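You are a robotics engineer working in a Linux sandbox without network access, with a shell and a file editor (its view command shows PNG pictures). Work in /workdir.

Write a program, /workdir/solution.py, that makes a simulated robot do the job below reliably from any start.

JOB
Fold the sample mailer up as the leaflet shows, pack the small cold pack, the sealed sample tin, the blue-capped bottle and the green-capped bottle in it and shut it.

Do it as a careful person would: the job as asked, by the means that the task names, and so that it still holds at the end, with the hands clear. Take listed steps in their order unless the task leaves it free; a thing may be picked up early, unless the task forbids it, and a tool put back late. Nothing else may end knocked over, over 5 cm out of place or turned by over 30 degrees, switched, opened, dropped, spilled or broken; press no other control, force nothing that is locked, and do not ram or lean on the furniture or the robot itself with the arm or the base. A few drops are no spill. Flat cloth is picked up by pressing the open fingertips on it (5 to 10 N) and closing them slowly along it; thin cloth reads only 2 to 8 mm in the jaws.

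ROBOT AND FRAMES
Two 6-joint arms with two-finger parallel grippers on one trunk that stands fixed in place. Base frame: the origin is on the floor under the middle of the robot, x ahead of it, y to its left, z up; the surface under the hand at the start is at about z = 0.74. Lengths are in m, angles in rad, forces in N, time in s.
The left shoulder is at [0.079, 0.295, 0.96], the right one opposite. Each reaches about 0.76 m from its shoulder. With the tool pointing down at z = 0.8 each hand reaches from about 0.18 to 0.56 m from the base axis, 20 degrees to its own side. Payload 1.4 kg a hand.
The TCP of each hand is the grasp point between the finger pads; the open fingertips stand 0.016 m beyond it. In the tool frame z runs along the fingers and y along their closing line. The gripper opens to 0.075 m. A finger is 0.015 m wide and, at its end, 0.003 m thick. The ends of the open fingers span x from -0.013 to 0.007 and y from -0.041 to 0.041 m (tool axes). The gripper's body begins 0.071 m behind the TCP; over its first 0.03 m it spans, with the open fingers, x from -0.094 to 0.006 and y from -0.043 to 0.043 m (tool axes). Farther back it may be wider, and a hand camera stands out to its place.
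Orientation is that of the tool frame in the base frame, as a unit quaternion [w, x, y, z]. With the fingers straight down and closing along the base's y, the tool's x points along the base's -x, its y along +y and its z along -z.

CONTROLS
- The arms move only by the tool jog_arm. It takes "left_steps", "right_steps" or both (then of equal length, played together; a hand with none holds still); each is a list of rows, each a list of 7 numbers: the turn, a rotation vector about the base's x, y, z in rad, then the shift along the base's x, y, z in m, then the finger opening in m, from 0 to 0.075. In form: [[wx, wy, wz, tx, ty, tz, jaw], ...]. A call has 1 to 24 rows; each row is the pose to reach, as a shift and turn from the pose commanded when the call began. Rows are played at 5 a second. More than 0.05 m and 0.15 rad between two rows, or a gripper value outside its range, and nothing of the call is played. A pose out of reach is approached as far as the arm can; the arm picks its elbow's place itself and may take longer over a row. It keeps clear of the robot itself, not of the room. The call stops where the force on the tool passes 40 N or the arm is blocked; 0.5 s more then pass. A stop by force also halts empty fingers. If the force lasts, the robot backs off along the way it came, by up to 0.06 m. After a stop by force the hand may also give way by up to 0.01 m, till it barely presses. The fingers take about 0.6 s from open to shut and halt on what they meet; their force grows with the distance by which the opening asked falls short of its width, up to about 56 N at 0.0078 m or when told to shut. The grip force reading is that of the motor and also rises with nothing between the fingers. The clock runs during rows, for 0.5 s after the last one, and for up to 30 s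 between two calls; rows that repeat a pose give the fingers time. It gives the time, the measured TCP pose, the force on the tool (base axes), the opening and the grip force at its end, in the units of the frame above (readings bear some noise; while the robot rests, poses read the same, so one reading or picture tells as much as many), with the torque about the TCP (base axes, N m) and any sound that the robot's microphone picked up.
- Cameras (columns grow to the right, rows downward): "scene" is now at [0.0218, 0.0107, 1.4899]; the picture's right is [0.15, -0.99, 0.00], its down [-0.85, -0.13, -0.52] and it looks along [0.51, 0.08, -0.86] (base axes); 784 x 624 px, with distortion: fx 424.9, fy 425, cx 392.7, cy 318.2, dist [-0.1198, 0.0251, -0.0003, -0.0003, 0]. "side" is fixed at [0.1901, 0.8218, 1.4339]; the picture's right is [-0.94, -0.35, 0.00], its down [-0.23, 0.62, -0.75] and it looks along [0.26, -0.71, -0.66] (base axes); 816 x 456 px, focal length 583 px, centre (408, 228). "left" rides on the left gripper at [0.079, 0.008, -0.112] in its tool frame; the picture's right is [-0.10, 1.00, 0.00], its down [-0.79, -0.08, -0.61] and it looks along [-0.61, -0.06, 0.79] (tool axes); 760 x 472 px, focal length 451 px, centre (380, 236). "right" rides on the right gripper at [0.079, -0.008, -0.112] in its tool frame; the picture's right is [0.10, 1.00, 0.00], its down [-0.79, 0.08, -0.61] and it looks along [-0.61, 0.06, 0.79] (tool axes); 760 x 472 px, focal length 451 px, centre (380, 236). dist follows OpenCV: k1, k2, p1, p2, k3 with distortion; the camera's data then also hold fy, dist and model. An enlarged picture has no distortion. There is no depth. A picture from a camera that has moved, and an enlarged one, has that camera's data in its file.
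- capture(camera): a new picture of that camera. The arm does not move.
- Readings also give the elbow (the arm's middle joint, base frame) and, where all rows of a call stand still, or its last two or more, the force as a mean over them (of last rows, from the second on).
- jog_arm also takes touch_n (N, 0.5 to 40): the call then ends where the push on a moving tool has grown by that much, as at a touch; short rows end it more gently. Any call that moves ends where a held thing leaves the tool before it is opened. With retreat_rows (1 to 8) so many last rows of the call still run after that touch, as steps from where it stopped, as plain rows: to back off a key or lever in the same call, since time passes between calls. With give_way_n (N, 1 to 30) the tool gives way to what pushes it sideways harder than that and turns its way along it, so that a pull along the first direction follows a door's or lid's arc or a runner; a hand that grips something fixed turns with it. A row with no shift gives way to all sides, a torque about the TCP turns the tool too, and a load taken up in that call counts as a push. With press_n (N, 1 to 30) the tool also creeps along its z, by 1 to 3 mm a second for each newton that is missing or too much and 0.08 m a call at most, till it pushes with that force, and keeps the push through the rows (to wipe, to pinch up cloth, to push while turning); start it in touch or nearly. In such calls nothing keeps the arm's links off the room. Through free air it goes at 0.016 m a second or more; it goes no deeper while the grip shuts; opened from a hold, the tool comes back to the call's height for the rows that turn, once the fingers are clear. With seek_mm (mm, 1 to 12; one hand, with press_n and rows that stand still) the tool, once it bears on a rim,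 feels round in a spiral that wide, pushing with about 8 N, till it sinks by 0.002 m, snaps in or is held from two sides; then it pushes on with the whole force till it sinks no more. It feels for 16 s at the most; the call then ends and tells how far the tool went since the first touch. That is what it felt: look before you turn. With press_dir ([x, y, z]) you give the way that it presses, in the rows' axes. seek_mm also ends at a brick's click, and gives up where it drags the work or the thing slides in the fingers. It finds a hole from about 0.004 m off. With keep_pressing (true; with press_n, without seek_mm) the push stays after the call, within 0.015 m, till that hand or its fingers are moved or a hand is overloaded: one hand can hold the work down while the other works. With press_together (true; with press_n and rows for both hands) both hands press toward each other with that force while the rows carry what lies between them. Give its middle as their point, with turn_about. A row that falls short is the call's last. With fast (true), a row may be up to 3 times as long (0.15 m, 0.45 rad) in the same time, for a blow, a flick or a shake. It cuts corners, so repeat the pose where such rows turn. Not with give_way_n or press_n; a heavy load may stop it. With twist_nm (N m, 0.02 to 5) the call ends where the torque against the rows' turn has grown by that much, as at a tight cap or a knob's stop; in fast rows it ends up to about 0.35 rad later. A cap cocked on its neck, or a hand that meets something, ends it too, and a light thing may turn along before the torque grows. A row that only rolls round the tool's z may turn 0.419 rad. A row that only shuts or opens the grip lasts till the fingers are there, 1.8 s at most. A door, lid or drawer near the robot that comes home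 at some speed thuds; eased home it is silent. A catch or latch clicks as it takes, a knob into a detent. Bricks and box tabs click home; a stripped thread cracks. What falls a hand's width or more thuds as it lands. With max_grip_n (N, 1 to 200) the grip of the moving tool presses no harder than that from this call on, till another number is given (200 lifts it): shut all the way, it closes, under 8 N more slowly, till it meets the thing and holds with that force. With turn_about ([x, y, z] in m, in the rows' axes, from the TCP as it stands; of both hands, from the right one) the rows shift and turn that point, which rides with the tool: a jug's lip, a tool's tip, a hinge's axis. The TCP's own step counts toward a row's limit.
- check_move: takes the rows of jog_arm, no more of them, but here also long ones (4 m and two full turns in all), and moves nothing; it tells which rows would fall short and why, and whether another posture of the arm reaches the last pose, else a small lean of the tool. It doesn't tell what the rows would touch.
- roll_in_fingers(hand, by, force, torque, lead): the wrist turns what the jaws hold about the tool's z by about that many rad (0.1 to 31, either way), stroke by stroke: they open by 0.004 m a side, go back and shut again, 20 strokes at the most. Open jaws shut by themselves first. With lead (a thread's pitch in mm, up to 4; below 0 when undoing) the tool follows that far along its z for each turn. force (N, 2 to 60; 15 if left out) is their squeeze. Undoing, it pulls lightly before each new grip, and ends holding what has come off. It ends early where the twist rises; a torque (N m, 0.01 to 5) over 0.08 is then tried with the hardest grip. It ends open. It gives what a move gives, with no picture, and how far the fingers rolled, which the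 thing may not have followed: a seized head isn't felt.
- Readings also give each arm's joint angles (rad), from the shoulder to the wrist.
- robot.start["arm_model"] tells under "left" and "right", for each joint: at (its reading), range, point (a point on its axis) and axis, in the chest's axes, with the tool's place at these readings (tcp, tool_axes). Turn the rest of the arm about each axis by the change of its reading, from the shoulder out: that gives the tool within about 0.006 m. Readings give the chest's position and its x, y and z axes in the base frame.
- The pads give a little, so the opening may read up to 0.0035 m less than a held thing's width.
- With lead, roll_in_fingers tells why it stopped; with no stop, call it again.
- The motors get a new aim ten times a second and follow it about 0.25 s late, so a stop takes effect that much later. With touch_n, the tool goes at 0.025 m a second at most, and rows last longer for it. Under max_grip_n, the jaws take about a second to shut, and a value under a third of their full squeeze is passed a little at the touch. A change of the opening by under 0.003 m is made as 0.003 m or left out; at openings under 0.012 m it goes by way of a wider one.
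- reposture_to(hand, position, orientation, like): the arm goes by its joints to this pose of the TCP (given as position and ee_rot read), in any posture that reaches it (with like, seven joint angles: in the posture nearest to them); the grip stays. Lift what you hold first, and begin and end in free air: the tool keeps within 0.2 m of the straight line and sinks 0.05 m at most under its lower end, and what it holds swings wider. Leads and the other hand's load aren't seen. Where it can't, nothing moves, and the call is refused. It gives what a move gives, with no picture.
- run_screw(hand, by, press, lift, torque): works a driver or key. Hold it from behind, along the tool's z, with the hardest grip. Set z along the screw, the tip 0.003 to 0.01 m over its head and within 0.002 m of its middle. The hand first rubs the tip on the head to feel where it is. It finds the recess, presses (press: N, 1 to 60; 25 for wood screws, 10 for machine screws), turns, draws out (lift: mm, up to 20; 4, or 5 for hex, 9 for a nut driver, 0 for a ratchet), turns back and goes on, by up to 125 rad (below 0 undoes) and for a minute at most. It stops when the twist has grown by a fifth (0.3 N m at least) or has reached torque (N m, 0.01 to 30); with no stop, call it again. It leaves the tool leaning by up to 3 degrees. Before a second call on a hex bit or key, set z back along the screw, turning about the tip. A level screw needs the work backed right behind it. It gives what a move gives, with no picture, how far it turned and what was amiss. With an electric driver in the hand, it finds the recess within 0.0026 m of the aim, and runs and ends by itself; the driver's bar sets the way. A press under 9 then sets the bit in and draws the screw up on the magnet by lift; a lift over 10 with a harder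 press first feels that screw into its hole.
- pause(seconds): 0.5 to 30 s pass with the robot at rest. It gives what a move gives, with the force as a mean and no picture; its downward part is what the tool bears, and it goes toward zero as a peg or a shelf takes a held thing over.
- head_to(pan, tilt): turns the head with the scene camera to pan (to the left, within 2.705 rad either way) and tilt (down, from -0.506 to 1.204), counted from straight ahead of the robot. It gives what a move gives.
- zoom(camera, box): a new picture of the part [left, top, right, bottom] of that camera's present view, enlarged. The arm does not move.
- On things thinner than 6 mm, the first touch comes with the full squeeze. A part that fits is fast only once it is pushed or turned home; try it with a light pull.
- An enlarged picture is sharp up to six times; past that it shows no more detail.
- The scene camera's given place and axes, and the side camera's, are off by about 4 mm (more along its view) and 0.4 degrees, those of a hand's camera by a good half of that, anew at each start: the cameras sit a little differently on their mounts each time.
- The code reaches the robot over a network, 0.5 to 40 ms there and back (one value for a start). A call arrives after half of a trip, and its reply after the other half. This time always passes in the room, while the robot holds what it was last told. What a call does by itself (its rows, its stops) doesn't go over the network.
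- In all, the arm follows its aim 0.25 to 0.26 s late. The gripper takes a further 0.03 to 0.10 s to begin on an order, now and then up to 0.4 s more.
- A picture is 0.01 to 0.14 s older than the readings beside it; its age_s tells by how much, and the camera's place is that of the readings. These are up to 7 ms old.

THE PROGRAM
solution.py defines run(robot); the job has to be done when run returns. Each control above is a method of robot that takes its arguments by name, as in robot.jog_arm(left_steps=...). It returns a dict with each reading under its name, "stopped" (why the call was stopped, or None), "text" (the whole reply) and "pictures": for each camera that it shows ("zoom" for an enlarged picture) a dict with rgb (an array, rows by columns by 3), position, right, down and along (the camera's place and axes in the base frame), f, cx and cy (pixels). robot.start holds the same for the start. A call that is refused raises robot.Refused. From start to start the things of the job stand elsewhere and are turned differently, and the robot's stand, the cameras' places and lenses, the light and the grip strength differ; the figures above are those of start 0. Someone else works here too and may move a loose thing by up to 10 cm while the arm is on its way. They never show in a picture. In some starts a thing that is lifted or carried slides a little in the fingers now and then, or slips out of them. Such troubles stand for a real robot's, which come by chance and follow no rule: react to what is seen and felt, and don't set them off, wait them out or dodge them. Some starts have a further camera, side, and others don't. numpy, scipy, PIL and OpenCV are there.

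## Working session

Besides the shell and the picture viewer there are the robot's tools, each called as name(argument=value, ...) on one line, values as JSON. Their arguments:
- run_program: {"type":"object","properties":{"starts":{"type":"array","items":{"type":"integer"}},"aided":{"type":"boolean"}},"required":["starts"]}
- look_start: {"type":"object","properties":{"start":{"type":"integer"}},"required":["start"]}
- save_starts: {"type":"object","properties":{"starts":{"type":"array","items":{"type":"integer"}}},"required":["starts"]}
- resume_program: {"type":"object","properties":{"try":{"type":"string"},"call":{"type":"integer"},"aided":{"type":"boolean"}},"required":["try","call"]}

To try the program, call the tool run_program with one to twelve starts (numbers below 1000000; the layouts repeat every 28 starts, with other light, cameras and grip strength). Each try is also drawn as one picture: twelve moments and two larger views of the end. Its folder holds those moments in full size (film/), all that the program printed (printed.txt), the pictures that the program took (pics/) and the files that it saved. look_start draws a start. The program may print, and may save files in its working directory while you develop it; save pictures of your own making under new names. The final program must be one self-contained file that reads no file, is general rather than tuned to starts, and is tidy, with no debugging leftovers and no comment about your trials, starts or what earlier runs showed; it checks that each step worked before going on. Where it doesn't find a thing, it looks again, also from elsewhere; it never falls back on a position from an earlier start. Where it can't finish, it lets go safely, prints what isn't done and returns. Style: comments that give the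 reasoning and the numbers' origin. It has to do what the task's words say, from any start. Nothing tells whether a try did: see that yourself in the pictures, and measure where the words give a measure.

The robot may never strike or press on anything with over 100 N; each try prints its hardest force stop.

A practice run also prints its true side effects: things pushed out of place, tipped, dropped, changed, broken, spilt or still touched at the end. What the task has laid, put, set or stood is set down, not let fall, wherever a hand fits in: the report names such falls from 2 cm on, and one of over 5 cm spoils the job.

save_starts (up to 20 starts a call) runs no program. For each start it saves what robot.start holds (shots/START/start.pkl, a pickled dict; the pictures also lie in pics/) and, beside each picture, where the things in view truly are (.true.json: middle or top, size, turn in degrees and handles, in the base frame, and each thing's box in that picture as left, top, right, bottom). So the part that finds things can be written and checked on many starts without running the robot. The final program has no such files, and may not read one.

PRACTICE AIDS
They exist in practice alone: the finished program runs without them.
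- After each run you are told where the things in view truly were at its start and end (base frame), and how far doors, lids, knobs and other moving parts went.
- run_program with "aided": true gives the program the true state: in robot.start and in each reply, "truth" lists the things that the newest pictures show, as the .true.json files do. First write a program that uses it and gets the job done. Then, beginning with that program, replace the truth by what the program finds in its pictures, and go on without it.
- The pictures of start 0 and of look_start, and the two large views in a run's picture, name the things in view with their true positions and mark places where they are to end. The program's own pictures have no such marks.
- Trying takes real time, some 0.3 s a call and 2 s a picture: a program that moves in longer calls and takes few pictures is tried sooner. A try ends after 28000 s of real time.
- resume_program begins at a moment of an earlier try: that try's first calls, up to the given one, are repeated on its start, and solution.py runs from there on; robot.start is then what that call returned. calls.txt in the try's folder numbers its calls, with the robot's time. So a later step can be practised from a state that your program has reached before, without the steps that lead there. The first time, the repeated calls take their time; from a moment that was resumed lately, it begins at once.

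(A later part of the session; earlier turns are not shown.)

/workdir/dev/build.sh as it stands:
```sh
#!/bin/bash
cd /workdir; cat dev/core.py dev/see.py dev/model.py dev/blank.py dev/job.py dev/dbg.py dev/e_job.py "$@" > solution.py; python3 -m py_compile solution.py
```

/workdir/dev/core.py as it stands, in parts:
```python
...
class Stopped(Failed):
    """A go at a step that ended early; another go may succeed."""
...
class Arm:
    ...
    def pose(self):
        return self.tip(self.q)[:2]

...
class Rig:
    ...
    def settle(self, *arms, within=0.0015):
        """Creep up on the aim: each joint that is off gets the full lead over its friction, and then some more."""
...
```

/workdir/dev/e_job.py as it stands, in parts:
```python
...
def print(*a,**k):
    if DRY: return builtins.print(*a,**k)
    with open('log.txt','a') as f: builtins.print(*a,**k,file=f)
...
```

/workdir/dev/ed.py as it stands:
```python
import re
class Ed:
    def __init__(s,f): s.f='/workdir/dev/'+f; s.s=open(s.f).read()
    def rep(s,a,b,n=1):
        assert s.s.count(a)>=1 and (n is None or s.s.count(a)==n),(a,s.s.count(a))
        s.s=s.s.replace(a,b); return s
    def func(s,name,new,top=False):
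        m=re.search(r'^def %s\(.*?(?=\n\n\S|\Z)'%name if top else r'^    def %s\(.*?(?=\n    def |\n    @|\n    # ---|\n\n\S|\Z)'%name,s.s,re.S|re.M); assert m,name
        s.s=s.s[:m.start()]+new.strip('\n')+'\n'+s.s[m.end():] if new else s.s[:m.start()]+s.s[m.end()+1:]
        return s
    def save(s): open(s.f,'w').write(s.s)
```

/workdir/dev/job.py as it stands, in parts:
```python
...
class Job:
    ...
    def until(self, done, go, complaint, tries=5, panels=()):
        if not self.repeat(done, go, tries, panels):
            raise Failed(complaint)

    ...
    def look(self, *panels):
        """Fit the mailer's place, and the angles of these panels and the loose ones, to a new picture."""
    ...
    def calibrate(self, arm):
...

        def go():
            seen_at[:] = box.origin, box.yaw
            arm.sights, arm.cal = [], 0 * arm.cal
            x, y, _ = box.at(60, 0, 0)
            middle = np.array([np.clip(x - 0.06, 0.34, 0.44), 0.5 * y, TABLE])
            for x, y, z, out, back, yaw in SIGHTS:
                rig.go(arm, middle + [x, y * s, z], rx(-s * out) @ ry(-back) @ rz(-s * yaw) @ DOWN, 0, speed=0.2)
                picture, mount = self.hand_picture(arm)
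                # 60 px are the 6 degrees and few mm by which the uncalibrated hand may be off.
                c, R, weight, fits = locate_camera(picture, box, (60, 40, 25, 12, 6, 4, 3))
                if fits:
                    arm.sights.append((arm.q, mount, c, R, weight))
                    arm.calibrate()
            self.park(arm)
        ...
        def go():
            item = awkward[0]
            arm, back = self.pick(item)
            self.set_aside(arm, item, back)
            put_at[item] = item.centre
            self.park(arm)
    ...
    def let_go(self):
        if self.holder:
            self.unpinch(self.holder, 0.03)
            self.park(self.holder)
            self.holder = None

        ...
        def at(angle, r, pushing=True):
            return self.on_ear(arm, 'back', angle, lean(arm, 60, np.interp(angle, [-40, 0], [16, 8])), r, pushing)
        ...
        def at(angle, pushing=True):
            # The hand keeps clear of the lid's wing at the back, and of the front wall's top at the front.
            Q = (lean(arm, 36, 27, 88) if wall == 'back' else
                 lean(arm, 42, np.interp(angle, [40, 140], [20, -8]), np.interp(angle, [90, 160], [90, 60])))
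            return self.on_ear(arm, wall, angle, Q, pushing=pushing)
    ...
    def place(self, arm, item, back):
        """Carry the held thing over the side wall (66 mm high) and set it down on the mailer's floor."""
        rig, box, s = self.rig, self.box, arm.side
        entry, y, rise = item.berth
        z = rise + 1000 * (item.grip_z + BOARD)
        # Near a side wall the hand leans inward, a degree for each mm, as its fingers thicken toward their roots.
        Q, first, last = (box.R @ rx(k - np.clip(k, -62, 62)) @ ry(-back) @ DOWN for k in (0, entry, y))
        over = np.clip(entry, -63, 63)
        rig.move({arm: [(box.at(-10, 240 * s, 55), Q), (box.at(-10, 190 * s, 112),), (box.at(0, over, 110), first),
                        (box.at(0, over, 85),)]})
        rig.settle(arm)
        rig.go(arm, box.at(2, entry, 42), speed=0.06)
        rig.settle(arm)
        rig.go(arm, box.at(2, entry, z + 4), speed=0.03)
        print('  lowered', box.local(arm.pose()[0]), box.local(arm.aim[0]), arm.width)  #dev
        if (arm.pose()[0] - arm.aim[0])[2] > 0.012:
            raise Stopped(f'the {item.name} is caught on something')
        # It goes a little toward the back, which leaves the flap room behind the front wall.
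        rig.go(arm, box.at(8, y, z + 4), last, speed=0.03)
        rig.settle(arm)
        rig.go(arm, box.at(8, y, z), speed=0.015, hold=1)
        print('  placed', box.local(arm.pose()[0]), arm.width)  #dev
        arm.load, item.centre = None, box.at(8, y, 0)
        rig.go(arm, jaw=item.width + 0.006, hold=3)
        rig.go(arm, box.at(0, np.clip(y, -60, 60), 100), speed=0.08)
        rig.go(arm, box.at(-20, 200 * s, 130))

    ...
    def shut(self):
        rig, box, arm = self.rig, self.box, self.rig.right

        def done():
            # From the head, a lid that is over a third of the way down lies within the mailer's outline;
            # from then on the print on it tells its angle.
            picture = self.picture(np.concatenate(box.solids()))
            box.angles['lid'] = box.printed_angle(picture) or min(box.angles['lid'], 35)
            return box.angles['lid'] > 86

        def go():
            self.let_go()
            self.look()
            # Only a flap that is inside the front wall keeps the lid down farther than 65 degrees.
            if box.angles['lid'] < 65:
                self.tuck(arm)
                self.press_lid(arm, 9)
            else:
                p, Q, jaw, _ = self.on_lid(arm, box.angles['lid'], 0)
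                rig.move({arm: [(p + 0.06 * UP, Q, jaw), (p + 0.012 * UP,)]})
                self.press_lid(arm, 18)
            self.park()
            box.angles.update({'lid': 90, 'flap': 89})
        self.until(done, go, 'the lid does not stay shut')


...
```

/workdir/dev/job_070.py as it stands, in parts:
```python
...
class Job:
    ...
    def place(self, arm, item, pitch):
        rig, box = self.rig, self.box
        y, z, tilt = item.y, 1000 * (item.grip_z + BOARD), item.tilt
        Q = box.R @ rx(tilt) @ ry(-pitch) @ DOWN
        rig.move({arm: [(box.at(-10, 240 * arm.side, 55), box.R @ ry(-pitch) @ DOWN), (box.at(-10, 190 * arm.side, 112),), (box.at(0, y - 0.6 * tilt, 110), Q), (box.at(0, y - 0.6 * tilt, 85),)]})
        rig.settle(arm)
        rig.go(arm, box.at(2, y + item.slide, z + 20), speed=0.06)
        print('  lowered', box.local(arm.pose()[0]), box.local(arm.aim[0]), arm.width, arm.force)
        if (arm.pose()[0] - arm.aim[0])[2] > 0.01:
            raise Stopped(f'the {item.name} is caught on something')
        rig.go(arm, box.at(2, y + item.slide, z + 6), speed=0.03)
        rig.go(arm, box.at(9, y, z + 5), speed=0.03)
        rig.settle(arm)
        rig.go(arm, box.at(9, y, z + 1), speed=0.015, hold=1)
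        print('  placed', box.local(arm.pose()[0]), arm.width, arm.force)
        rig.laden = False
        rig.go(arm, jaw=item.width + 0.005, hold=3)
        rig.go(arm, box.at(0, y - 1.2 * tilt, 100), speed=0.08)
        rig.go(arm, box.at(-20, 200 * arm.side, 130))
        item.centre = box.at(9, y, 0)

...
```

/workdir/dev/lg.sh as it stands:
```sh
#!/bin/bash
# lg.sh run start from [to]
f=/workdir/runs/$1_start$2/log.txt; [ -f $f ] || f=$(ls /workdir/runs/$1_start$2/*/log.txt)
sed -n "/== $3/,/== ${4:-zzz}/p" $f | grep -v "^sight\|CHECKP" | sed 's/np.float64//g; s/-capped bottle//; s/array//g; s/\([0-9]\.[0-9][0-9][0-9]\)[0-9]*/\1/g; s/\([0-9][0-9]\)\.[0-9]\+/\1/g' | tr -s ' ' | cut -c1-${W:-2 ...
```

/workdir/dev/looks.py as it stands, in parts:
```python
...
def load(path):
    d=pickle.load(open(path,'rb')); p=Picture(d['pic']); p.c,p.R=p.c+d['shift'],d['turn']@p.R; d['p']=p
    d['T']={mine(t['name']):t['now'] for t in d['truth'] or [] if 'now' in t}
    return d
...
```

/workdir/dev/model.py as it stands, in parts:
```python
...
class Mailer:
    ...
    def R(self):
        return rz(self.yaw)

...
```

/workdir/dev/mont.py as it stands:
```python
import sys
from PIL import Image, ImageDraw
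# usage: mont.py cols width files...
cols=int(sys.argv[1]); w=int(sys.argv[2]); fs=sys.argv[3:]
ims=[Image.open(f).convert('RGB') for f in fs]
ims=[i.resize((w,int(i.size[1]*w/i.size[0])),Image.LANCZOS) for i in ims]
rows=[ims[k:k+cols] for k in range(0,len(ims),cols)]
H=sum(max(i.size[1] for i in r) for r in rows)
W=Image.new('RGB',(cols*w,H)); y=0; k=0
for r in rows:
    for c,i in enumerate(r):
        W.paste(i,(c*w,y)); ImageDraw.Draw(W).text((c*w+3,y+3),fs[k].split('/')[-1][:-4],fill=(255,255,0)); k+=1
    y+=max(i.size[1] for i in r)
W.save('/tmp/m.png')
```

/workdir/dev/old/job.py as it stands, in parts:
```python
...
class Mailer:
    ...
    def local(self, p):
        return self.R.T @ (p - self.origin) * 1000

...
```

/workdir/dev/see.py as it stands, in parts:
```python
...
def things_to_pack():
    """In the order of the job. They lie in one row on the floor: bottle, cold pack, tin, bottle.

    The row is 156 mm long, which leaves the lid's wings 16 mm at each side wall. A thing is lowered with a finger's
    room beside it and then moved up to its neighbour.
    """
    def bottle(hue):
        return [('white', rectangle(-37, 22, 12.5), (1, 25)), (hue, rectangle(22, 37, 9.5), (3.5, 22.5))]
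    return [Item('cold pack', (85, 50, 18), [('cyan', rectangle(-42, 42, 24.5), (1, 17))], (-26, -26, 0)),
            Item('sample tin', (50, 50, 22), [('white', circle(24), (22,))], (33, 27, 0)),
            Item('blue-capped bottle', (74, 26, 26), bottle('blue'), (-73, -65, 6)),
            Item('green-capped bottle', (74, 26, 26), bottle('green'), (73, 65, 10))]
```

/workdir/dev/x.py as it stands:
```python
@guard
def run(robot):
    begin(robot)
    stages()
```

```bash
cd /workdir; W=130 dev/lg.sh 078 94 pack0 pack1 | grep -v "fill\|score"; W=150 dev/lg.sh 078 94 shut | sed 's/ [LR][A-Z][EWT]=\(89\|90\)//g' | grep -v stopped; python3 - <<'E'
import pickle,glob
from PIL import Image
fs=sorted(glob.glob('/workdir/runs/078_start94/look_*.pkl'))
print(len(fs))
k=0
for f in fs[-17:]:
    d=pickle.load(open(f,'rb')); T={t['name'].split()[0]:t['centre'] for t in d['truth'] if not t['name'].startswith('sample mailer ')}
    print(f[-11:],T); Image.fromarray(d['pic']['rgb']).save('/tmp/l_'+f[-6:-4]+'.png')
E
```

```text
== pack0
 packed? cold pack 0.0
 packed? cold pack 0.0
 found cold pack [2.25 2.625 0. ] 1 (1, 30)
 picked 0.049 [-0.101 -0.924 -0.095]
 lowered [ 1.538 -26 15] [ 2. -26. 15] 0.049
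 placed [ 8.165 -25 10] 0.049
LOOK t788 [ 0.432 -0. ] -0.4 q0.99 err [ 3 -7] 0.6 F=18/nan lid=-21/nan | LWT=90
 packed? cold pack 0.74
== pack1
== shut
 frame 43 0.0 -0.02
LOOK t1049 [ 0.437 -0.004] 0.7 q0.88 err [ 3 -8] -0.3 F=43/nan lid=-4/nan |
 truth [0.431, 0.005, 0.741] y2.0 t0 BW=91 FW=89 lid=64 TF=121
 truth [0.434, 0.006, 0.741] y1.0 t0 BW=91 FW=89 lid=70 TF=104
 lid [-34 5.832 78 ] [-1.7 -3.3 16]
 truth [0.433, 0.006, 0.741] y1.0 t0 FW=88 lid=68 TF=103
LOOK t1122 [ 0.437 -0.001] 1.6 q0.92 err [ 4 -7] 0.6 F=89/nan lid=90/nan | 
 frame 68 0.44 -0.15
LOOK t1122 [ 0.437 -0. ] 1.6 q0.93 err [ 4 -6] 0.6 F=89/nan lid=34/nan | 
 truth [0.433, 0.006, 0.741] y1.0 t0 BW=90 FW=88 lid=72 TF=102
 truth [0.433, 0.007, 0.741] y1.0 t0 BW=91 FW=85 lid=73 TF=100
 lid [ -7.303 8.032 100] [ 1.2 -3.1 18]
 truth [0.429, 0.008, 0.741] y0.0 t0 BW=90 FW=88 lid=68 TF=103
LOOK t1186 [0.433 0. ] 0.6 q0.76 err [ 4 -8] 0.6 F=89/nan lid=90/nan |
 frame 68 0.51 -0.17
LOOK t1186 [ 0.432 -0. ] 0.6 q0.91 err [ 3 -8] 0.6 F=89/nan lid=34/nan |
 truth [0.429, 0.009, 0.741] y1.0 t0 BW=90 FW=88 lid=72 TF=102
 truth [0.425, 0.012, 0.741] y1.0 t0 BW=91 FW=85 lid=73 TF=100
 lid [ -8.382 11 100] [ 2. -3.5 18]
 truth [0.422, 0.013, 0.741] y1.0 t0 BW=90 FW=88 lid=68 TF=103
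LOOK t1250 [0.426 0.005] 0.9 q0.84 err [ 4 -8] -0.1 F=89/nan lid=90/nan |
 frame 68 0.53 -0.17
LOOK t1250 [0.425 0.004] 0.9 q0.69 err [ 3 -9] -0.1 F=89/nan lid=33/nan |
 truth [0.421, 0.013, 0.741] y1.0 t0 BW=91 FW=89 lid=91 TF=89
 truth [0.421, 0.013, 0.741] y1.0 t0 BW=91 FW=89 lid=91 TF=88
 lid [-55 -7.372 61] [-2.8 -1.8 15]
 truth [0.421, 0.013, 0.741] y1.0 t0 FW=89 lid=92 TF=88
LOOK t1315 [0.424 0.007] 1.2 q0.82 err [ 3 -6] 0.2 F=89/nan lid=90/nan |
 frame 91 0.6 0.6
DONE
45
look_29.pkl {'sample': [0.429, 0.007, 0.741], 'small': [0.434, -0.021, 0.752], 'sealed': [0.579, -0.29, 0.751], 'blue-capped': [0.585, 0.413, 0.753], 'green-capped': [0.591, 0.322, 0.753]}
look_30.pkl {'sample': [0.429, 0.007, 0.741], 'small': [0.435, -0.028, 0.752], 'sealed': [0.438, 0.032, 0.754], 'blue-capped': [0.585, 0.413, 0.753], 'green-capped': [0.591, 0.322, 0.753]}
look_31.pkl {'sample': [0.428, 0.006, 0.741], 'small': [0.435, -0.028, 0.752], 'sealed': [0.437, 0.031, 0.754], 'blue-capped': [0.426, -0.048, 0.774], 'green-capped': [0.591, 0.322, 0.753]}
look_32.pkl {'sample': [0.428, 0.007, 0.741], 'small': [0.435, -0.027, 0.752], 'sealed': [0.438, 0.029, 0.754], 'blue-capped': [0.426, -0.048, 0.774], 'green-capped': [0.433, 0.073, 0.756]}
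look_33.pkl {'sample': [0.432, 0.007, 0.742], 'small': [0.44, -0.026, 0.752], 'sealed': [0.44, 0.029, 0.754], 'blue-capped': [0.417, -0.037, 0.778], 'green-capped': [0.436, 0.073, 0.756]}
look_34.pkl {'sample': [0.432, 0.007, 0.742], 'small': [0.442, -0.025, 0.752], 'sealed': [0.441, 0.029, 0.754], 'blue-capped': [0.417, -0.037, 0.777], 'green-capped': [0.436, 0.073, 0.756]}
look_35.pkl {'sample': [0.432, 0.007, 0.742], 'small': [0.442, -0.025, 0.752], 'sealed': [0.441, 0.029, 0.754], 'blue-capped': [0.417, -0.037, 0.778], 'green-capped': [0.437, 0.073, 0.756]}
look_36.pkl {'sample': [0.434, 0.004, 0.742], 'small': [0.444, -0.027, 0.752], 'sealed': [0.442, 0.028, 0.754], 'blue-capped': [0.421, -0.042, 0.774], 'green-capped': [0.437, 0.072, 0.756]}
look_37.pkl {'sample': [0.434, 0.004, 0.742], 'small': [0.444, -0.027, 0.752], 'sealed': [0.442, 0.027, 0.754], 'blue-capped': [0.421, -0.042, 0.774], 'green-capped': [0.437, 0.072, 0.756]}
look_38.pkl {'sample': [0.434, 0.004, 0.741], 'small': [0.444, -0.027, 0.752], 'sealed': [0.442, 0.027, 0.754], 'blue-capped': [0.421, -0.042, 0.774], 'green-capped': [0.437, 0.072, 0.756]}
look_39.pkl {'sample': [0.433, 0.006, 0.741], 'small': [0.444, -0.025, 0.752], 'sealed': [0.442, 0.03, 0.754], 'blue-capped': [0.42, -0.044, 0.774], 'green-capped': [0.436, 0.075, 0.756]}
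look_40.pkl {'sample': [0.433, 0.006, 0.741], 'small': [0.444, -0.025, 0.752], 'sealed': [0.442, 0.03, 0.754], 'blue-capped': [0.42, -0.044, 0.774], 'green-capped': [0.436, 0.075, 0.756]}
look_41.pkl {'sample': [0.429, 0.008, 0.741], 'small': [0.439, -0.023, 0.752], 'sealed': [0.439, 0.032, 0.754], 'blue-capped': [0.415, -0.042, 0.774], 'green-capped': [0.434, 0.077, 0.756]}
look_42.pkl {'sample': [0.429, 0.008, 0.741], 'small': [0.439, -0.023, 0.752], 'sealed': [0.439, 0.032, 0.754], 'blue-capped': [0.415, -0.042, 0.774], 'green-capped': [0.434, 0.077, 0.756]}
look_43.pkl {'sample': [0.422, 0.013, 0.741], 'small': [0.433, -0.019, 0.752], 'sealed': [0.432, 0.036, 0.754], 'blue-capped': [0.409, -0.037, 0.774], 'green-capped': [0.427, 0.082, 0.756]}
look_44.pkl {'sample': [0.422, 0.013, 0.741], 'small': [0.433, -0.019, 0.752], 'sealed': [0.432, 0.036, 0.754], 'blue-capped': [0.409, -0.037, 0.774], 'green-capped': [0.427, 0.082, 0.756]}
look_45.pkl {'sample': [0.421, 0.013, 0.741], 'small': [0.431, -0.019, 0.752], 'sealed': [0.431, 0.036, 0.754], 'blue-capped': [0.41, -0.037, 0.774], 'green-capped': [0.426, 0.082, 0.756]}
```

```bash
cd /workdir; python3 dev/mont.py 4 400 /tmp/l_29.png /tmp/l_30.png /tmp/l_31.png /tmp/l_32.png /tmp/l_33.png /tmp/l_39.png /tmp/l_41.png /tmp/l_45.png; grep -h "lowered\|placed" runs/07[68]_start*/log.txt | awk '/0\.02[0-9]*$/' | sed 's/\([0-9]\)\.[0-9]*/\1/g' | tr -s ' ' | paste - - | sed 's/lowered//; s/placed/>/; s/\] 0/]/g' | tr -s ' \t' | paste - - | head -20
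```

```text
 [ 2 -73 25] [ 2 -73 24]	 > [ 8 -65 24]	 [ 1 72 29] [ 2 73 28]	 > [ 8 65 27]
 [ 2 -72 25] [ 2 -73 24]	 > [ 7 -67 24]	 [ 1 72 27] [ 2 73 28]	 > [ 9 65 27]
 [ 2 -74 26] [ 2 -73 24]	 > [ 7 -63 21]	 [ 1 71 30] [ 2 73 28]	 > [ 9 62 28 ]
 [ 1 -74 25] [ 2 -73 24]	 > [ 8 -64 23 ]	 [ 4 72 31] [ 2 73 28]	 > [ 8 64 26 ]
 [ -1 -74 24] [ 2 -73 24]	 > [ 7 -65 23 ]	 [ 3 73 29] [ 2 73 28]	 > [10 63 27]
 [ 1 -74 26] [ 2 -73 24]	 > [ 7 -66 24]	 [ 2 73 28] [ 2 73 28]	 > [ 6 64 25 ]
 [ 1 -72 25 ] [ 2 -73 24]	 > [ 7 -65 25 ]	 [ 1 73 29] [ 2 73 28]	 > [ 8 63 27]
 [ 2 -73 25 ] [ 2 -73 24]	 > [ 9 -67 21]	 [ 3 73 28] [ 2 73 28]	 > [ 7 64 25]
 [ 3 -74 25] [ 2 -73 24]	 > [ 9 -65 25 ]	 [ 1 72 29] [ 2 73 28]	 > [ 5 63 24]
 [ 0 -72 26] [ 2 -73 24]	 > [ 7 -65 23]	 [ 3 73 31] [ 2 73 28]	 > [ 7 64 27]
 [ 1 -73 26] [ 2 -73 24]	 > [ 7 -65 24]	 [ 0 73 29] [ 2 73 28]	 > [ 7 67 23]
 [ 3 -75 30] [ 2 -73 24]	 > [ 12 -68 28 ]	 [-0 74 27] [ 2 73 28]	 > [ 6 66 22]
 [ 4 -72 28] [ 2 -73 24]	 > [ 8 -66 24]	 [ 0 73 28] [ 2 73 28]	 > [ 7 63 27]
 [ 4 -75 28] [ 2 -73 24]	 > [ 9 -66 24]	 [ 2 74 29] [ 2 73 28]	 > [ 8 65 28]
```

View /tmp/m.png

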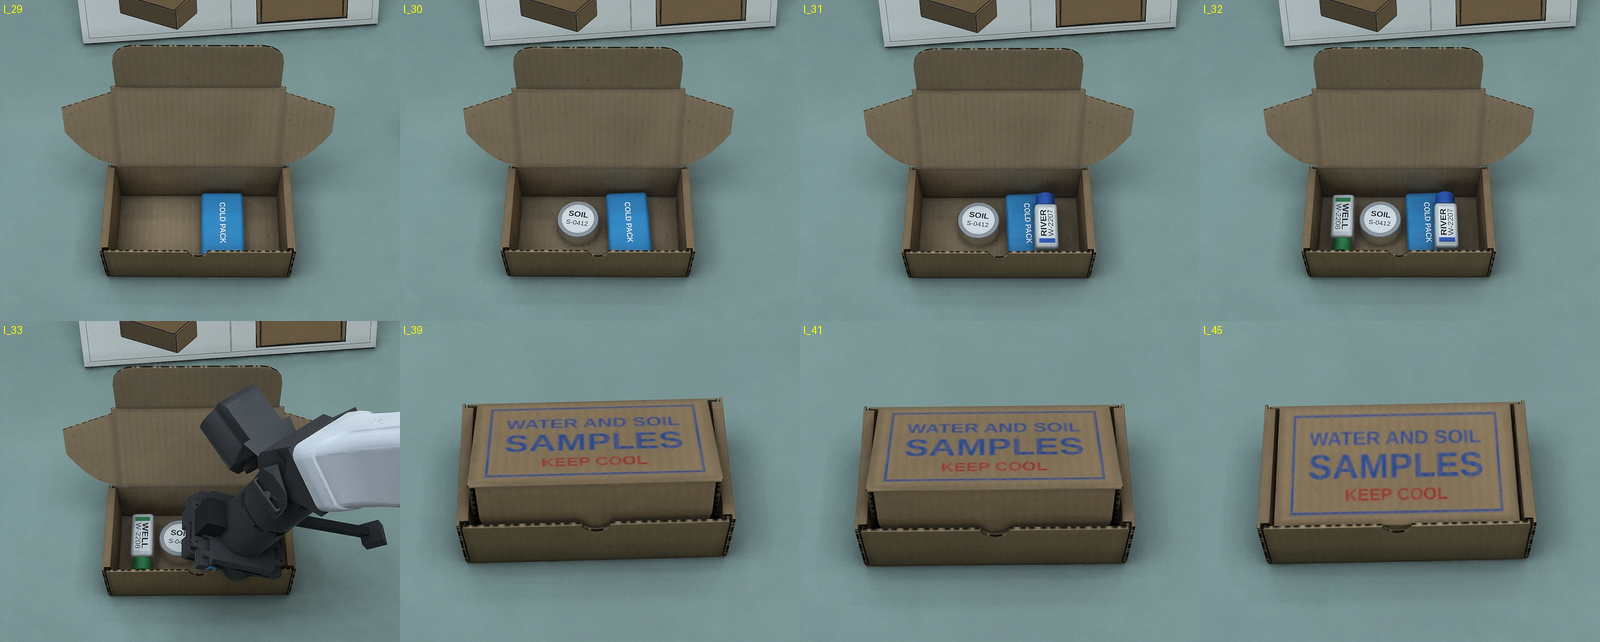

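```bash
cd /workdir; cat > dev/packstat.py <<'E'
import pickle,glob,sys,re,numpy as np
for run in sys.argv[1:]:
  for d in sorted(glob.glob(f'/workdir/runs/{run}_start*')):
    rows={}
    for f in sorted(glob.glob(d+'/look_*.pkl'))[-22:]:
        D=pickle.load(open(f,'rb')); T={t['name']:t for t in D['truth'] or []}
        m=T.get('sample mailer')
        if not m: continue
        a=np.radians(m['yaw']+90); R=np.array([[np.cos(a),np.sin(a)],[-np.sin(a),np.cos(a)]]); out=[]
        for n in('small cold pack','sealed sample tin','blue-capped bottle','green-capped bottle'):
            if n in T:
                p=R@(np.array(T[n]['centre'][:2])-m['centre'][:2])*1000
                if abs(p[0])<55 and abs(p[1])<95: out.append(f'{p[1]:.0f}'+('^' if T[n]['centre'][2]>0.759 else '')); X=p[0]
        if out and len(out) not in rows: rows[len(out)]=','.join(out)+f' x{X:.0f}'
    print(d[-2:],' | '.join(rows.values()))
E
python3 dev/packstat.py 075 076 078; sed -n 4,19p dev/geo.py
```

```text
56 -25 x7 | -29,29 x-0 | -22,29,-64 x4 | -26,24,-65,64 x9
57 -24 x7 | -36,25 x11 | -24,26,-65 x4 | -31,19,-68,66 x6
58 -27 x6 | -33,27 x11 | -23,27,-63 x3 | -26,24,-65,65 x7
59 -27 x8 | -33,26 x11 | -25,26,-66 x3 | -29,21,-68,65 x-1
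60 -25 x-2 | -32,29 x6 | -16,35,-61 x11 | -28,21,-67,64 x-2
61 -27 x5 | -34,25 x9 | -19,31,-63 x1 | -31,19,-69,63 x15
62 -25 x-2 | -31,28 x4 | -30,28,-76 x8 | -30,24,-76,64 x1
63 -27 x8 | -32,27 x13 | -25,27,-65 x11 | -28,23,-66,66 x5
64 -25 x9 | -32,27 x12 | -15,34,-60 x-6 | -24,25,-62,65 x4
66 -24 x6 | -32,28 x15 | -23,29,-64 x5 | -26,24,-64,66 x10
67 -25 x6 | -31,28 x5 | -23,28,-62 x4 | -27,23,-66,66 x11
69 
84 -24 x8 | -27,30 x2 | -22,30,-63 x7 | -24,26,-63,65 x16
87 -23 x9 | -31,28 x10 | -24,29,-66 x5 | -29,21,-67,65 x4
90 -25 x-2 | -32,27 x6 | -17,33,-62 x9 | -29,19,-68,64 x-4
97 -23 x7 | -32,28 x8 | -24,27,-65 x9 | -27,23,-66,64 x-6
85 -25 x10 | -31,27 x7 | -25,27,-64 x6 | -27,24,-65,63 x13
86 -23 x9 | -30,28 x5 | -25,28,-64 x8 | -29,21,-67,66 x7
88 -21 x8 | -31,28 x8 | -24,28,-65 x12 | -30,20,-69,62 x6
89 -28 x8 | -33,26 x6 | -19,31,-63 x-1 | -29,21,-67,64 x12
91 -22 x10 | -30,28 x11 | -26,28,-65 x6 | -30,20,-68,64 x3
92 -23 x5 | -29,30 x13 | -15,35,-60 x4 | -24,26,-63,66 x6
93 -25 x3 | -33,26 x4 | -24,26,-63 x3 | -28,22,-66,66 x7
94 -28 x5 | -35,25 x9 | -34,25,-54^ x-2 | -34,22,-55^,66 x5
95 -27 x7 | -33,27 x9 | -25,28,-65 x2 | -27,23,-66,65 x10
96 -26 x0 | -32,27 x4 | -24,27,-65 x1 | -28,21,-67,66 x-7
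def hand_spheres(jaw):
    """tool frame about the shut tips, mm: x,y,z,r,tag (0 tip, 1 finger, 2 body, 3 camera)"""
    S=[]
    for s in (1,-1):
        for h in (1.5,6,12,18,25,32,40,48,56,63,70,77):
            t=3+0.12*h if h<25 else min(24,6+0.4*(h-25)); w=6+h if h<=56 else min(97,62+(h-56)*2.5)
            r=min(t/2,4)
            for x in np.linspace(6-r,-w+r,int((w+6)/9)+2):
                for y in {r,t-r}: S.append([x,s*(jaw*500+y),-h,r,0 if h<20 else 1])
    for x in np.linspace(-87,-4,7):
        for y in np.linspace(-31,31,5): S.append([x,y,-91,12,2])
    for h in range(110,200,15): S.append([-44,0,-h,29,2])
    S.append([-82,0,-115,15,2])
    for x in range(-10,70,10): S.append([x,0,-138,6,3])
    S.append([85,0,-138,20,3])
    return np.array(S)
```

```bash
cd /workdir; W=120 dev/lg.sh 078 92 turn_blank keep_room; grep ^head runs/078_start{89,92}/log.txt | cut -c1-80; awk '$2>140 && $2<165' runs/078_start89/calls.txt | tr '\n' ';'; for s in 85:make_room:turn_blank 86:pack0:pack2 88:pack2:pack3; do IFS=: read a b c <<< $s; echo "#$a"; W=110 dev/lg.sh 078 $a $b $c | grep -v "fill\|score\|packed\|LOOK\|==" | tr '\n' ';'; done; grep -h -B1 -A1 "40 N" runs/075_start*/log.txt | cut -c1-170
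```

```text
== turn_blank
LOOK t125 [0.462 0.099] -1.4 q0.97 err [ 1 -5] 0.6 | 
drag (([0.393, 0.034 , 0.74 ]), (27))
LOOK t142 [0.403 0.043] 21 q0.96 err [ 1 -5] -0.2 | 
drag (([0.419, 0.007, 0.74 ]), (79))
LOOK t162 [0.383 0.055] 54 q0.98 err [ 1 -5] 0.6 | 
drag (([0.409, 0.008, 0.74 ]), (78))
LOOK t181 [0.4 0.014] 71 q0.98 err [ 1 -5] 0.5 | 
drag (([ 0.442, -0.01 , 0.74 ]), (94))
LOOK t196 [0.41 0.008] 78 q0.99 err [ 1 -4] -0.2 | 
drag (([ 0.442, -0.01 , 0.74 ]), (94))
LOOK t210 [0.414 0.004] 81 q0.99 err [ 1 -5] 0.5 | 
drag (([ 0.442, -0.01 , 0.74 ]), (94))
LOOK t226 [0.417 0.001] 83 q0.98 err [ 1 -5] -0.4 | 
drag (([ 0.442, -0.01 , 0.74 ]), (94))
LOOK t241 [0.418 0. ] 84 q0.99 err [ 1 -5] 0.4 | 
drag (([ 0.442, -0.01 , 0.74 ]), (94))
LOOK t257 [ 0.433 -0.003] 90 q0.96 err [ 1 -5] -0.4 | 
== keep_room
runs/078_start89/log.txt:head [ 5.7756  3.4179 -3.3235] table 0.2850000000000001
runs/078_start92/log.txt:head [-4.2581 -6.9267 -2.0566] table 0.3825000000000002
98 142.0 s jog_arm;99 142.1 s zoom;100 142.3 s zoom;101 146.9 s jog_arm;102 148.9 s jog_arm;103 154.2 s jog_arm;104 155.6 s jog_arm;105 156.9 s jog_arm;106 161.6 s jog_arm;107 163.3 s jog_arm;108 164.1 s reposture_to;#85
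 found sample tin [1.125 0.375 0. ] 0 (-1, 22); picked 0.0 [-5.472 -0.097 -3.036];RETREAT; found green [-1.125 -2.25 0. ] 93 (-87, 22); picked 0.025 [-0.190 -0.551 0.105];aside green [0.59 0.35 0.751] 0.005; found blue [-4.5 -1.5 0. ] 333 (-27, 22); picked 0.025 [-1.110 -0.033 1.854];aside blue [0.57 0.425 0.751] -0.01;#86
 found cold pack [ 0.375 -6. 0. ] 100 (-80, 38); picked 0.050 [ 7.463 -1.459 3.361];aside cold pack [ 0.59 -0.412 0.748] 0.005; found cold pack [ 0. -0.75 0. ] 168 (-12, 22); picked 0.049 [ 1.409 -0.382 4.141]; lowered [ 0.987 -24 15] [ 2. -26. 15] 0.049; placed [ 11 -23 14] 0.049; found sample tin [0. 0. 0.] 0 False;RETREAT; found sample tin [-1.5 -1.875 0. ] 0 (-20, 22); picked 0.048 [ 5.527 -2.052 3.437]; lowered [ 1.948 32 17] [ 2. 33. 16] 0.048; placed [ 9.651 27 17] 0.048;#88
 found blue [0. 0. 0.] 204 False;RETREAT; found blue [-1.125 -0.375 0. ] 202 (22, 22); picked 0.025 [-0.793 -1.640 -0.076]; lowered [ 1.199 -72 25 ] [ 2. -73. 24] 0.025; placed [ 7.644 -65 25 ] 0.025;   truth  [0.427, -0.004, 0.741] y1.0 t0 BW=91 FW=89 LLW=94 LWT=91 lid=72 RFE=90 RIW=90 RLW=103 RWT=90 TF=103
  reply: stopped (right hand): the force on the tool passed its limit at 40 N (the readings are from after the stop); the commanded pose is now the measured one
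   truth  [0.428, -0.006, 0.741] y0.0 t0 BW=91 FW=89 LBE=90 LFE=90 LIW=89 LLW=94 LOW=90 LWT=91 lid=91 TF=88
--
   truth  [0.434, -0.004, 0.742] y-1.0 t0 FW=89 LFE=90 LIW=88 LOW=90 LWT=91 RBE=89 RFE=89 RIW=61 ROW=89 RWT=98
  reply: stopped in row 2 (left hand): the force on the tool passed its limit at 40 N (the readings are from after the stop); the commanded pose is now the measured one
  stopped: [(array([ 0.6 ,  0.55,  2.2 , -0.35,  2.01,  0.45]), array([-1.4,  0.2,  1. ]))]
```

```bash
cd /workdir; python3 - <<'E'
import sys; sys.path.insert(0,'dev')
from ed import Ed
e=Ed('see.py')
e.rep("(-26, -26, 0)","(-24, -24, 0)").rep("(33, 27, 0)","(35, 29, 0)").rep("(-73, -65, 6)","(-73, -68, 6)").rep("(73, 65, 10)","(73, 68, 10)")
e.rep("""    The row is 156 mm long, which leaves the lid's wings 16 mm at each side wall. A thing is lowered with a finger's
    room beside it and then moved up to its neighbour.""","""    The row is 162 mm long, which leaves the lid's wings 13 mm at each side wall. A thing is lowered with a finger's
    room beside it and then moved up to its neighbour; the finger between tin and cold pack shifts the pack by 5 mm.""")
e.save()
e=Ed('job.py')
e.rep("""        rig.go(arm, box.at(2, entry, 42), speed=0.06)
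        rig.settle(arm)
        rig.go(arm, box.at(2, entry, z + 4), speed=0.03)
        print('  lowered', box.local(arm.pose()[0]), box.local(arm.aim[0]), arm.width)  #dev
        if (arm.pose()[0] - arm.aim[0])[2] > 0.012:
            raise Stopped(f'the {item.name} is caught on something')
""","""        for way in (entry, entry + 4 * np.sign(entry)):
            rig.go(arm, box.at(2, way, 44), speed=0.06)
            rig.settle(arm)
            rig.go(arm, box.at(2, way, z), speed=0.03, hold=1)
            print('  lowered', box.local(arm.pose()[0]), box.local(arm.aim[0]), arm.width)  #dev
            # The arm trails by up to 4 mm; on its neighbour's edge, the thing stays 12 mm too high.
            high = box.local(arm.pose()[0])[2] - z
            if high < 6:
                break
        if high > 9:
            raise Stopped(f'the {item.name} is caught on something')
""")
e.rep("rig.go(arm, jaw=item.width + 0.006, hold=3)","rig.go(arm, jaw=item.width + 0.005, hold=3)")
e.rep("""        def go():
            self.let_go()
            self.look()
            # Only a flap""","""        def go():
            # Only a flap""")
e.rep("""        self.until(done, go, 'the lid does not stay shut')
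""","""        self.until(lambda: not self.holder, self.let_go, 'the front wall is not let go')
        self.until(done, go, 'the lid does not stay shut')
""")
e.save()
E
dev/build.sh dev/x.py; S=10 python3 dev/dry.py | grep "miss [lr]\|Error\|dry\|DRY\|FAIL\|File\|DONE"
```

```text
DONE
DONE
dry time 1136 calls 600
```

run_program(starts=[94,117,118,120], aided=true)

```text
start 94: the program ran to its end; ended at 1147 s after 623 calls; force stops 0; side effects: none; picture: runs/079_start94/film.png
truly, at the start (base frame, m): sample mailer middle [0.429, 0.033, 0.741], turned -83.0 degrees; small cold pack middle [0.628, -0.208, 0.749], turned -179.0 degrees; sample mailer inside top [0.433, 0.034, 0.743], turned -83.0 degrees; sealed sample tin middle [0.464, -0.255, 0.751], turned -92.0 degrees; blue-capped bottle middle [0.585, 0.413, 0.753], turned 64.0 degrees; green-capped bottle middle [0.483, 0.338, 0.753], turned 110.0 degrees; sample mailer right front ear middle [0.359, -0.099, 0.741], turned to -0.0 degrees (shut 90.0, open 0.0); sample mailer front wall middle [0.343, 0.023, 0.741], turned to 0.0 degrees (shut 90.0, open 0.0); sample mailer right outer wall middle [0.445, -0.102, 0.741], turned to -0.0 degrees (shut 90.0, open 0.0); sample mailer right wall top middle [0.449, -0.137, 0.741], turned to 0.0 degrees (shut 90.0, open 0.0); sample mailer right inner wall middle [0.453, -0.172, 0.741], turned to 0.0 degrees (shut 90.0, open 0.0); sample mailer left front ear middle [0.33, 0.147, 0.741], turned to -0.0 degrees (shut 90.0, open 0.0); sample mailer right back ear middle [0.528, -0.08, 0.741], turned to 0.0 degrees (shut 90.0, open 0.0); sample mailer back wall middle [0.515, 0.043, 0.741], turned to -0.0 degrees (shut 90.0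, open 0.0); sample mailer left outer wall middle [0.413, 0.168, 0.741], turned to -0.0 degrees (shut 90.0, open 0.0); sample mailer left inner wall middle [0.405, 0.239, 0.741], turned to 0.0 degrees (shut 90.0, open 0.0)
truly, at the end (base frame, m): sample mailer middle [0.424, 0.005, 0.741], turned -91.0 degrees; small cold pack middle [0.432, -0.022, 0.752], turned 180.0 degrees; sample mailer inside top [0.428, 0.005, 0.743], turned -91.0 degrees; sealed sample tin middle [0.428, 0.028, 0.754], turned -100.0 degrees; blue-capped bottle middle [0.423, -0.061, 0.756], turned 0.0 degrees; green-capped bottle middle [0.435, 0.074, 0.756], turned 180.0 degrees; sample mailer right wall top middle [0.423, -0.095, 0.807], turned to 90.2 degrees (shut 90.0, open 0.0); sample mailer left wall top middle [0.425, 0.106, 0.807], turned to 90.3 degrees (shut 90.0, open 0.0); sample mailer right front ear middle [0.392, -0.095, 0.773], turned to 89.5 degrees (shut 90.0, open 0.0); sample mailer right outer wall middle [0.423, -0.098, 0.774], turned to 89.6 degrees (shut 90.0, open 0.0); sample mailer left front ear middle [0.394, 0.106, 0.773], turned to 89.5 degrees (shut 90.0, open 0.0); sample mailer left outer wall middle [0.425, 0.109, 0.774], turned to 89.6 degrees (shut 90.0, open 0.0); sample mailer right inner wall middle [0.423, -0.091, 0.775], turned to 89.1 degrees (shut 90.0, open 0.0); sample mailer right lid wing middle [0.424, -0.087, 0.78], turned to 89.1 degrees (shut 90.0, open 0.0)
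truly, parts that move: sample mailer right front ear turns from 90 (shut) to 0 (open) degrees: -0 at the start, -34.3 to 146.1 on the way, 89.5 at the end; sample mailer front wall turns from 90 (shut) to 0 (open) degrees: 0 at the start, 0 to 148.5 on the way, 89.3 at the end; sample mailer right outer wall turns from 90 (shut) to 0 (open) degrees: -0 at the start, -0 to 90.4 on the way, 89.6 at the end; sample mailer right wall top turns from 90 (shut) to 0 (open) degrees: 0 at the start, 0 to 99.5 on the way, 90.2 at the end; sample mailer right inner wall turns from 90 (shut) to 0 (open) degrees: 0 at the start, -0.1 to 99.1 on the way, 89.1 at the end; sample mailer left front ear turns from 90 (shut) to 0 (open) degrees: -0 at the start, -34.3 to 147.7 on the way, 89.5 at the end; sample mailer right back ear turns from 90 (shut) to 0 (open) degrees: 0 at the start, -65.2 to 146 on the way, 89.5 at the end; sample mailer back wall turns from 90 (shut) to 0 (open) degrees: -0 at the start, -0.1 to 157.1 on the way, 91 at the end
DONE

start 117: the program ran to its end; ended at 1190 s after 628 calls; force stops 0; side effects: none; picture: runs/079_start117/film.png
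truly, at the start (base frame, m): sample mailer middle [0.471, -0.084, 0.741], turned -91.0 degrees; small cold pack middle [0.427, -0.475, 0.749], turned 127.0 degrees; sample mailer inside top [0.475, -0.084, 0.743], turned -91.0 degrees; sealed sample tin middle [0.484, -0.379, 0.751], turned 7.0 degrees; blue-capped bottle middle [0.413, 0.295, 0.753], turned -6.0 degrees; green-capped bottle middle [0.597, 0.267, 0.753], turned -142.0 degrees; sample mailer right front ear middle [0.383, -0.205, 0.741], turned to -0.0 degrees (shut 90.0, open 0.0); sample mailer left front ear middle [0.389, 0.042, 0.741], turned to -0.0 degrees (shut 90.0, open 0.0); sample mailer front wall middle [0.385, -0.081, 0.741], turned to 0.0 degrees (shut 90.0, open 0.0); sample mailer right outer wall middle [0.468, -0.219, 0.741], turned to -0.0 degrees (shut 90.0, open 0.0); sample mailer right wall top middle [0.467, -0.255, 0.741], turned to 0.0 degrees (shut 90.0, open 0.0); sample mailer left inner wall middle [0.476, 0.124, 0.741], turned to 0.0 degrees (shut 90.0, open 0.0); sample mailer left wall top middle [0.475, 0.088, 0.741], turned to 0.0 degrees (shut 90.0, open 0.0); sample mailer right inner wall middle [0.466, -0.291, 0.741], turned to 0.0 degrees (shut 90.0, open 0.0); sample mailer left outer wall middle [0.474, 0.052, 0.741], turned to -0.0 degrees (shut 90.0, open 0.0); sample mailer right back ear middle [0.553, -0.209, 0.741], turned to 0.0 degrees (shut 90.0, open 0.0)
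truly, at the end (base frame, m): sample mailer middle [0.432, -0.003, 0.741], turned -92.0 degrees; small cold pack middle [0.439, -0.032, 0.752], turned 178.0 degrees; sample mailer inside top [0.436, -0.004, 0.743], turned -92.0 degrees; sealed sample tin middle [0.439, 0.019, 0.754], turned 10.0 degrees; blue-capped bottle middle [0.434, -0.073, 0.756], turned -3.0 degrees; green-capped bottle middle [0.447, 0.065, 0.756], turned 176.0 degrees; sample mailer right wall top middle [0.429, -0.104, 0.806], turned to 90.6 degrees (shut 90.0, open 0.0); sample mailer right front ear middle [0.399, -0.102, 0.773], turned to 89.5 degrees (shut 90.0, open 0.0); sample mailer left wall top middle [0.436, 0.097, 0.807], turned to 90.0 degrees (shut 90.0, open 0.0); sample mailer right outer wall middle [0.429, -0.107, 0.774], turned to 89.6 degrees (shut 90.0, open 0.0); sample mailer left front ear middle [0.405, 0.098, 0.773], turned to 89.5 degrees (shut 90.0, open 0.0); sample mailer right inner wall middle [0.429, -0.1, 0.774], turned to 88.8 degrees (shut 90.0, open 0.0); sample mailer left outer wall middle [0.436, 0.1, 0.774], turned to 89.6 degrees (shut 90.0, open 0.0); sample mailer right lid wing middle [0.431, -0.096, 0.78], turned to 89.1 degrees (shut 90.0, open 0.0)
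truly, parts that move: sample mailer right front ear turns from 90 (shut) to 0 (open) degrees: -0 at the start, -75.5 to 146 on the way, 89.5 at the end; sample mailer left front ear turns from 90 (shut) to 0 (open) degrees: -0 at the start, -75.6 to 147.7 on the way, 89.5 at the end; sample mailer front wall turns from 90 (shut) to 0 (open) degrees: 0 at the start, 0 to 160.3 on the way, 89.4 at the end; sample mailer right outer wall turns from 90 (shut) to 0 (open) degrees: -0 at the start, -0 to 90.4 on the way, 89.6 at the end; sample mailer right wall top turns from 90 (shut) to 0 (open) degrees: 0 at the start, 0 to 98.2 on the way, 90.6 at the end; sample mailer left inner wall turns from 90 (shut) to 0 (open) degrees: 0 at the start, -0.1 to 110.4 on the way, 89.3 at the end; sample mailer left wall top turns from 90 (shut) to 0 (open) degrees: 0 at the start, -0.1 to 99.4 on the way, 90 at the end; sample mailer right inner wall turns from 90 (shut) to 0 (open) degrees: 0 at the start, -0.1 to 108.8 on the way, 88.8 at the end
DONE

start 118: the program ran to its end; ended at 1187 s after 645 calls; force stops 0; side effects: none; picture: runs/079_start118/film.png
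truly, at the start (base frame, m): sample mailer middle [0.485, -0.007, 0.741], turned 90.0 degrees; small cold pack middle [0.334, -0.455, 0.749], turned 20.0 degrees; sample mailer inside top [0.481, -0.007, 0.743], turned 90.0 degrees; sealed sample tin middle [0.367, -0.276, 0.751], turned 4.0 degrees; blue-capped bottle middle [0.342, 0.286, 0.753], turned 143.0 degrees; green-capped bottle middle [0.276, 0.156, 0.753], turned -105.0 degrees; sample mailer right lid wing middle [0.313, 0.108, 0.741], turned to 0.0 degrees (shut 90.0, open 0.0); sample mailer left back ear middle [0.401, -0.131, 0.741], turned to 0.0 degrees (shut 90.0, open 0.0); sample mailer left lid wing middle [0.315, -0.124, 0.741], turned to 0.0 degrees (shut 90.0, open 0.0); sample mailer lid middle [0.314, -0.008, 0.741], turned to -0.0 degrees (shut 90.0, open 0.0); sample mailer right back ear middle [0.399, 0.117, 0.741], turned to 0.0 degrees (shut 90.0, open 0.0); sample mailer back wall middle [0.399, -0.007, 0.741], turned to -0.0 degrees (shut 90.0, open 0.0); sample mailer tuck flap middle [0.233, -0.009, 0.741], turned to -0.0 degrees (shut 90.0, open 0.0); sample mailer left wall top middle [0.487, -0.178, 0.741], turned to 0.0 degrees (shut 90.0, open 0.0); sample mailer left inner wall middle [0.487, -0.214, 0.741], turned to 0.0 degrees (shut 90.0, open 0.0); sample mailer left outer wall middle [0.486, -0.143, 0.741], turned to -0.0 degrees (shut 90.0, open 0.0)
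truly, at the end (base frame, m): sample mailer middle [0.437, 0.004, 0.741], turned -90.0 degrees; small cold pack middle [0.44, -0.017, 0.752], turned 0.0 degrees; sample mailer inside top [0.441, 0.004, 0.743], turned -90.0 degrees; sealed sample tin middle [0.435, 0.033, 0.754], turned 16.0 degrees; blue-capped bottle middle [0.44, -0.062, 0.756], turned 177.0 degrees; green-capped bottle middle [0.434, 0.073, 0.756], turned 1.0 degrees; sample mailer right wall top middle [0.437, -0.096, 0.806], turned to 90.8 degrees (shut 90.0, open 0.0); sample mailer left wall top middle [0.436, 0.104, 0.806], turned to 91.1 degrees (shut 90.0, open 0.0); sample mailer right front ear middle [0.407, -0.096, 0.773], turned to 89.5 degrees (shut 90.0, open 0.0); sample mailer left front ear middle [0.406, 0.104, 0.773], turned to 89.5 degrees (shut 90.0, open 0.0); sample mailer right outer wall middle [0.437, -0.099, 0.774], turned to 89.6 degrees (shut 90.0, open 0.0); sample mailer left outer wall middle [0.436, 0.108, 0.774], turned to 89.6 degrees (shut 90.0, open 0.0); sample mailer right inner wall middle [0.437, -0.092, 0.774], turned to 88.6 degrees (shut 90.0, open 0.0); sample mailer right lid wing middle [0.439, -0.088, 0.78], turned to 89.5 degrees (shut 90.0, open 0.0); sample mailer left inner wall middle [0.436, 0.101, 0.774], turned to 88.2 degrees (shut 90.0, open 0.0)
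truly, parts that move: sample mailer right lid wing turns from 90 (shut) to 0 (open) degrees: 0 at the start, -7.4 to 155.6 on the way, 89.5 at the end; sample mailer left back ear turns from 90 (shut) to 0 (open) degrees: 0 at the start, -75 to 145 on the way, 89.5 at the end; sample mailer left lid wing turns from 90 (shut) to 0 (open) degrees: 0 at the start, 0 to 156.5 on the way, 89.9 at the end; sample mailer lid turns from 90 (shut) to 0 (open) degrees: -0 at the start, -45.9 to 91.5 on the way, 91.5 at the end; sample mailer right back ear turns from 90 (shut) to 0 (open) degrees: 0 at the start, -75 to 146.8 on the way, 89.5 at the end; sample mailer back wall turns from 90 (shut) to 0 (open) degrees: -0 at the start, -0.1 to 160.1 on the way, 91 at the end; sample mailer tuck flap turns from 90 (shut) to 0 (open) degrees: -0 at the start, -0 to 121.5 on the way, 88.1 at the end; sample mailer left wall top turns from 90 (shut) to 0 (open) degrees: 0 at the start, -0.7 to 99.6 on the way, 91.1 at the end
DONE

start 120: the program ran to its end; ended at 1233 s after 667 calls; force stops 0; side effects: none; picture: runs/079_start120/film.png
truly, at the start (base frame, m): sample mailer middle [0.461, 0.104, 0.741], turned -92.0 degrees; small cold pack middle [0.652, -0.218, 0.749], turned 175.0 degrees; sample mailer inside top [0.465, 0.103, 0.743], turned -92.0 degrees; sealed sample tin middle [0.456, -0.261, 0.751], turned 123.0 degrees; blue-capped bottle middle [0.618, 0.433, 0.753], turned 19.0 degrees; green-capped bottle middle [0.472, 0.456, 0.753], turned -164.0 degrees; sample mailer left front ear middle [0.379, 0.23, 0.741], turned to -0.0 degrees (shut 90.0, open 0.0); sample mailer left outer wall middle [0.465, 0.239, 0.741], turned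 to -0.0 degrees (shut 90.0, open 0.0); sample mailer left wall top middle [0.466, 0.275, 0.741], turned to 0.0 degrees (shut 90.0, open 0.0); sample mailer front wall middle [0.375, 0.106, 0.741], turned to -0.0 degrees (shut 90.0, open 0.0); sample mailer left inner wall middle [0.467, 0.311, 0.741], turned to 0.0 degrees (shut 90.0, open 0.0); sample mailer left back ear middle [0.549, 0.225, 0.741], turned to 0.0 degrees (shut 90.0, open 0.0); sample mailer back wall middle [0.547, 0.101, 0.741], turned to -0.0 degrees (shut 90.0, open 0.0); sample mailer right front ear middle [0.372, -0.018, 0.741], turned to -0.0 degrees (shut 90.0, open 0.0); sample mailer left lid wing middle [0.635, 0.215, 0.741], turned to 0.0 degrees (shut 90.0, open 0.0); sample mailer right outer wall middle [0.457, -0.032, 0.741], turned to -0.0 degrees (shut 90.0, open 0.0)
truly, at the end (base frame, m): sample mailer middle [0.464, -0.001, 0.741], turned -86.0 degrees; small cold pack middle [0.474, -0.026, 0.752], turned -178.0 degrees; sealed sample tin middle [0.47, 0.025, 0.754], turned 118.0 degrees; blue-capped bottle middle [0.47, -0.067, 0.756], turned 3.0 degrees; green-capped bottle middle [0.473, 0.069, 0.756], turned -175.0 degrees; sample mailer left wall top middle [0.457, 0.099, 0.807], turned to 90.1 degrees (shut 90.0, open 0.0); sample mailer left front ear middle [0.427, 0.096, 0.773], turned to 89.5 degrees (shut 90.0, open 0.0); sample mailer right wall top middle [0.471, -0.101, 0.807], turned to 89.9 degrees (shut 90.0, open 0.0); sample mailer right front ear middle [0.44, -0.103, 0.773], turned to 89.5 degrees (shut 90.0, open 0.0)
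truly, parts that move: sample mailer left front ear turns from 90 (shut) to 0 (open) degrees: -0 at the start, -75.3 to 144.2 on the way, 89.5 at the end; sample mailer left outer wall turns from 90 (shut) to 0 (open) degrees: -0 at the start, -0.9 to 90.4 on the way, 89.6 at the end; sample mailer left wall top turns from 90 (shut) to 0 (open) degrees: 0 at the start, 0 to 99.5 on the way, 90.1 at the end; sample mailer front wall turns from 90 (shut) to 0 (open) degrees: -0 at the start, -0 to 160.2 on the way, 89.4 at the end; sample mailer left inner wall turns from 90 (shut) to 0 (open) degrees: 0 at the start, 0 to 108.9 on the way, 89.2 at the end; sample mailer left back ear turns from 90 (shut) to 0 (open) degrees: 0 at the start, -73.7 to 148.2 on the way, 89.5 at the end; sample mailer back wall turns from 90 (shut) to 0 (open) degrees: -0 at the start, -0.1 to 159.7 on the way, 91 at the end; sample mailer right front ear turns from 90 (shut) to 0 (open) degrees: -0 at the start, -75.3 to 147.8 on the way, 89.5 at the end
DONE
```

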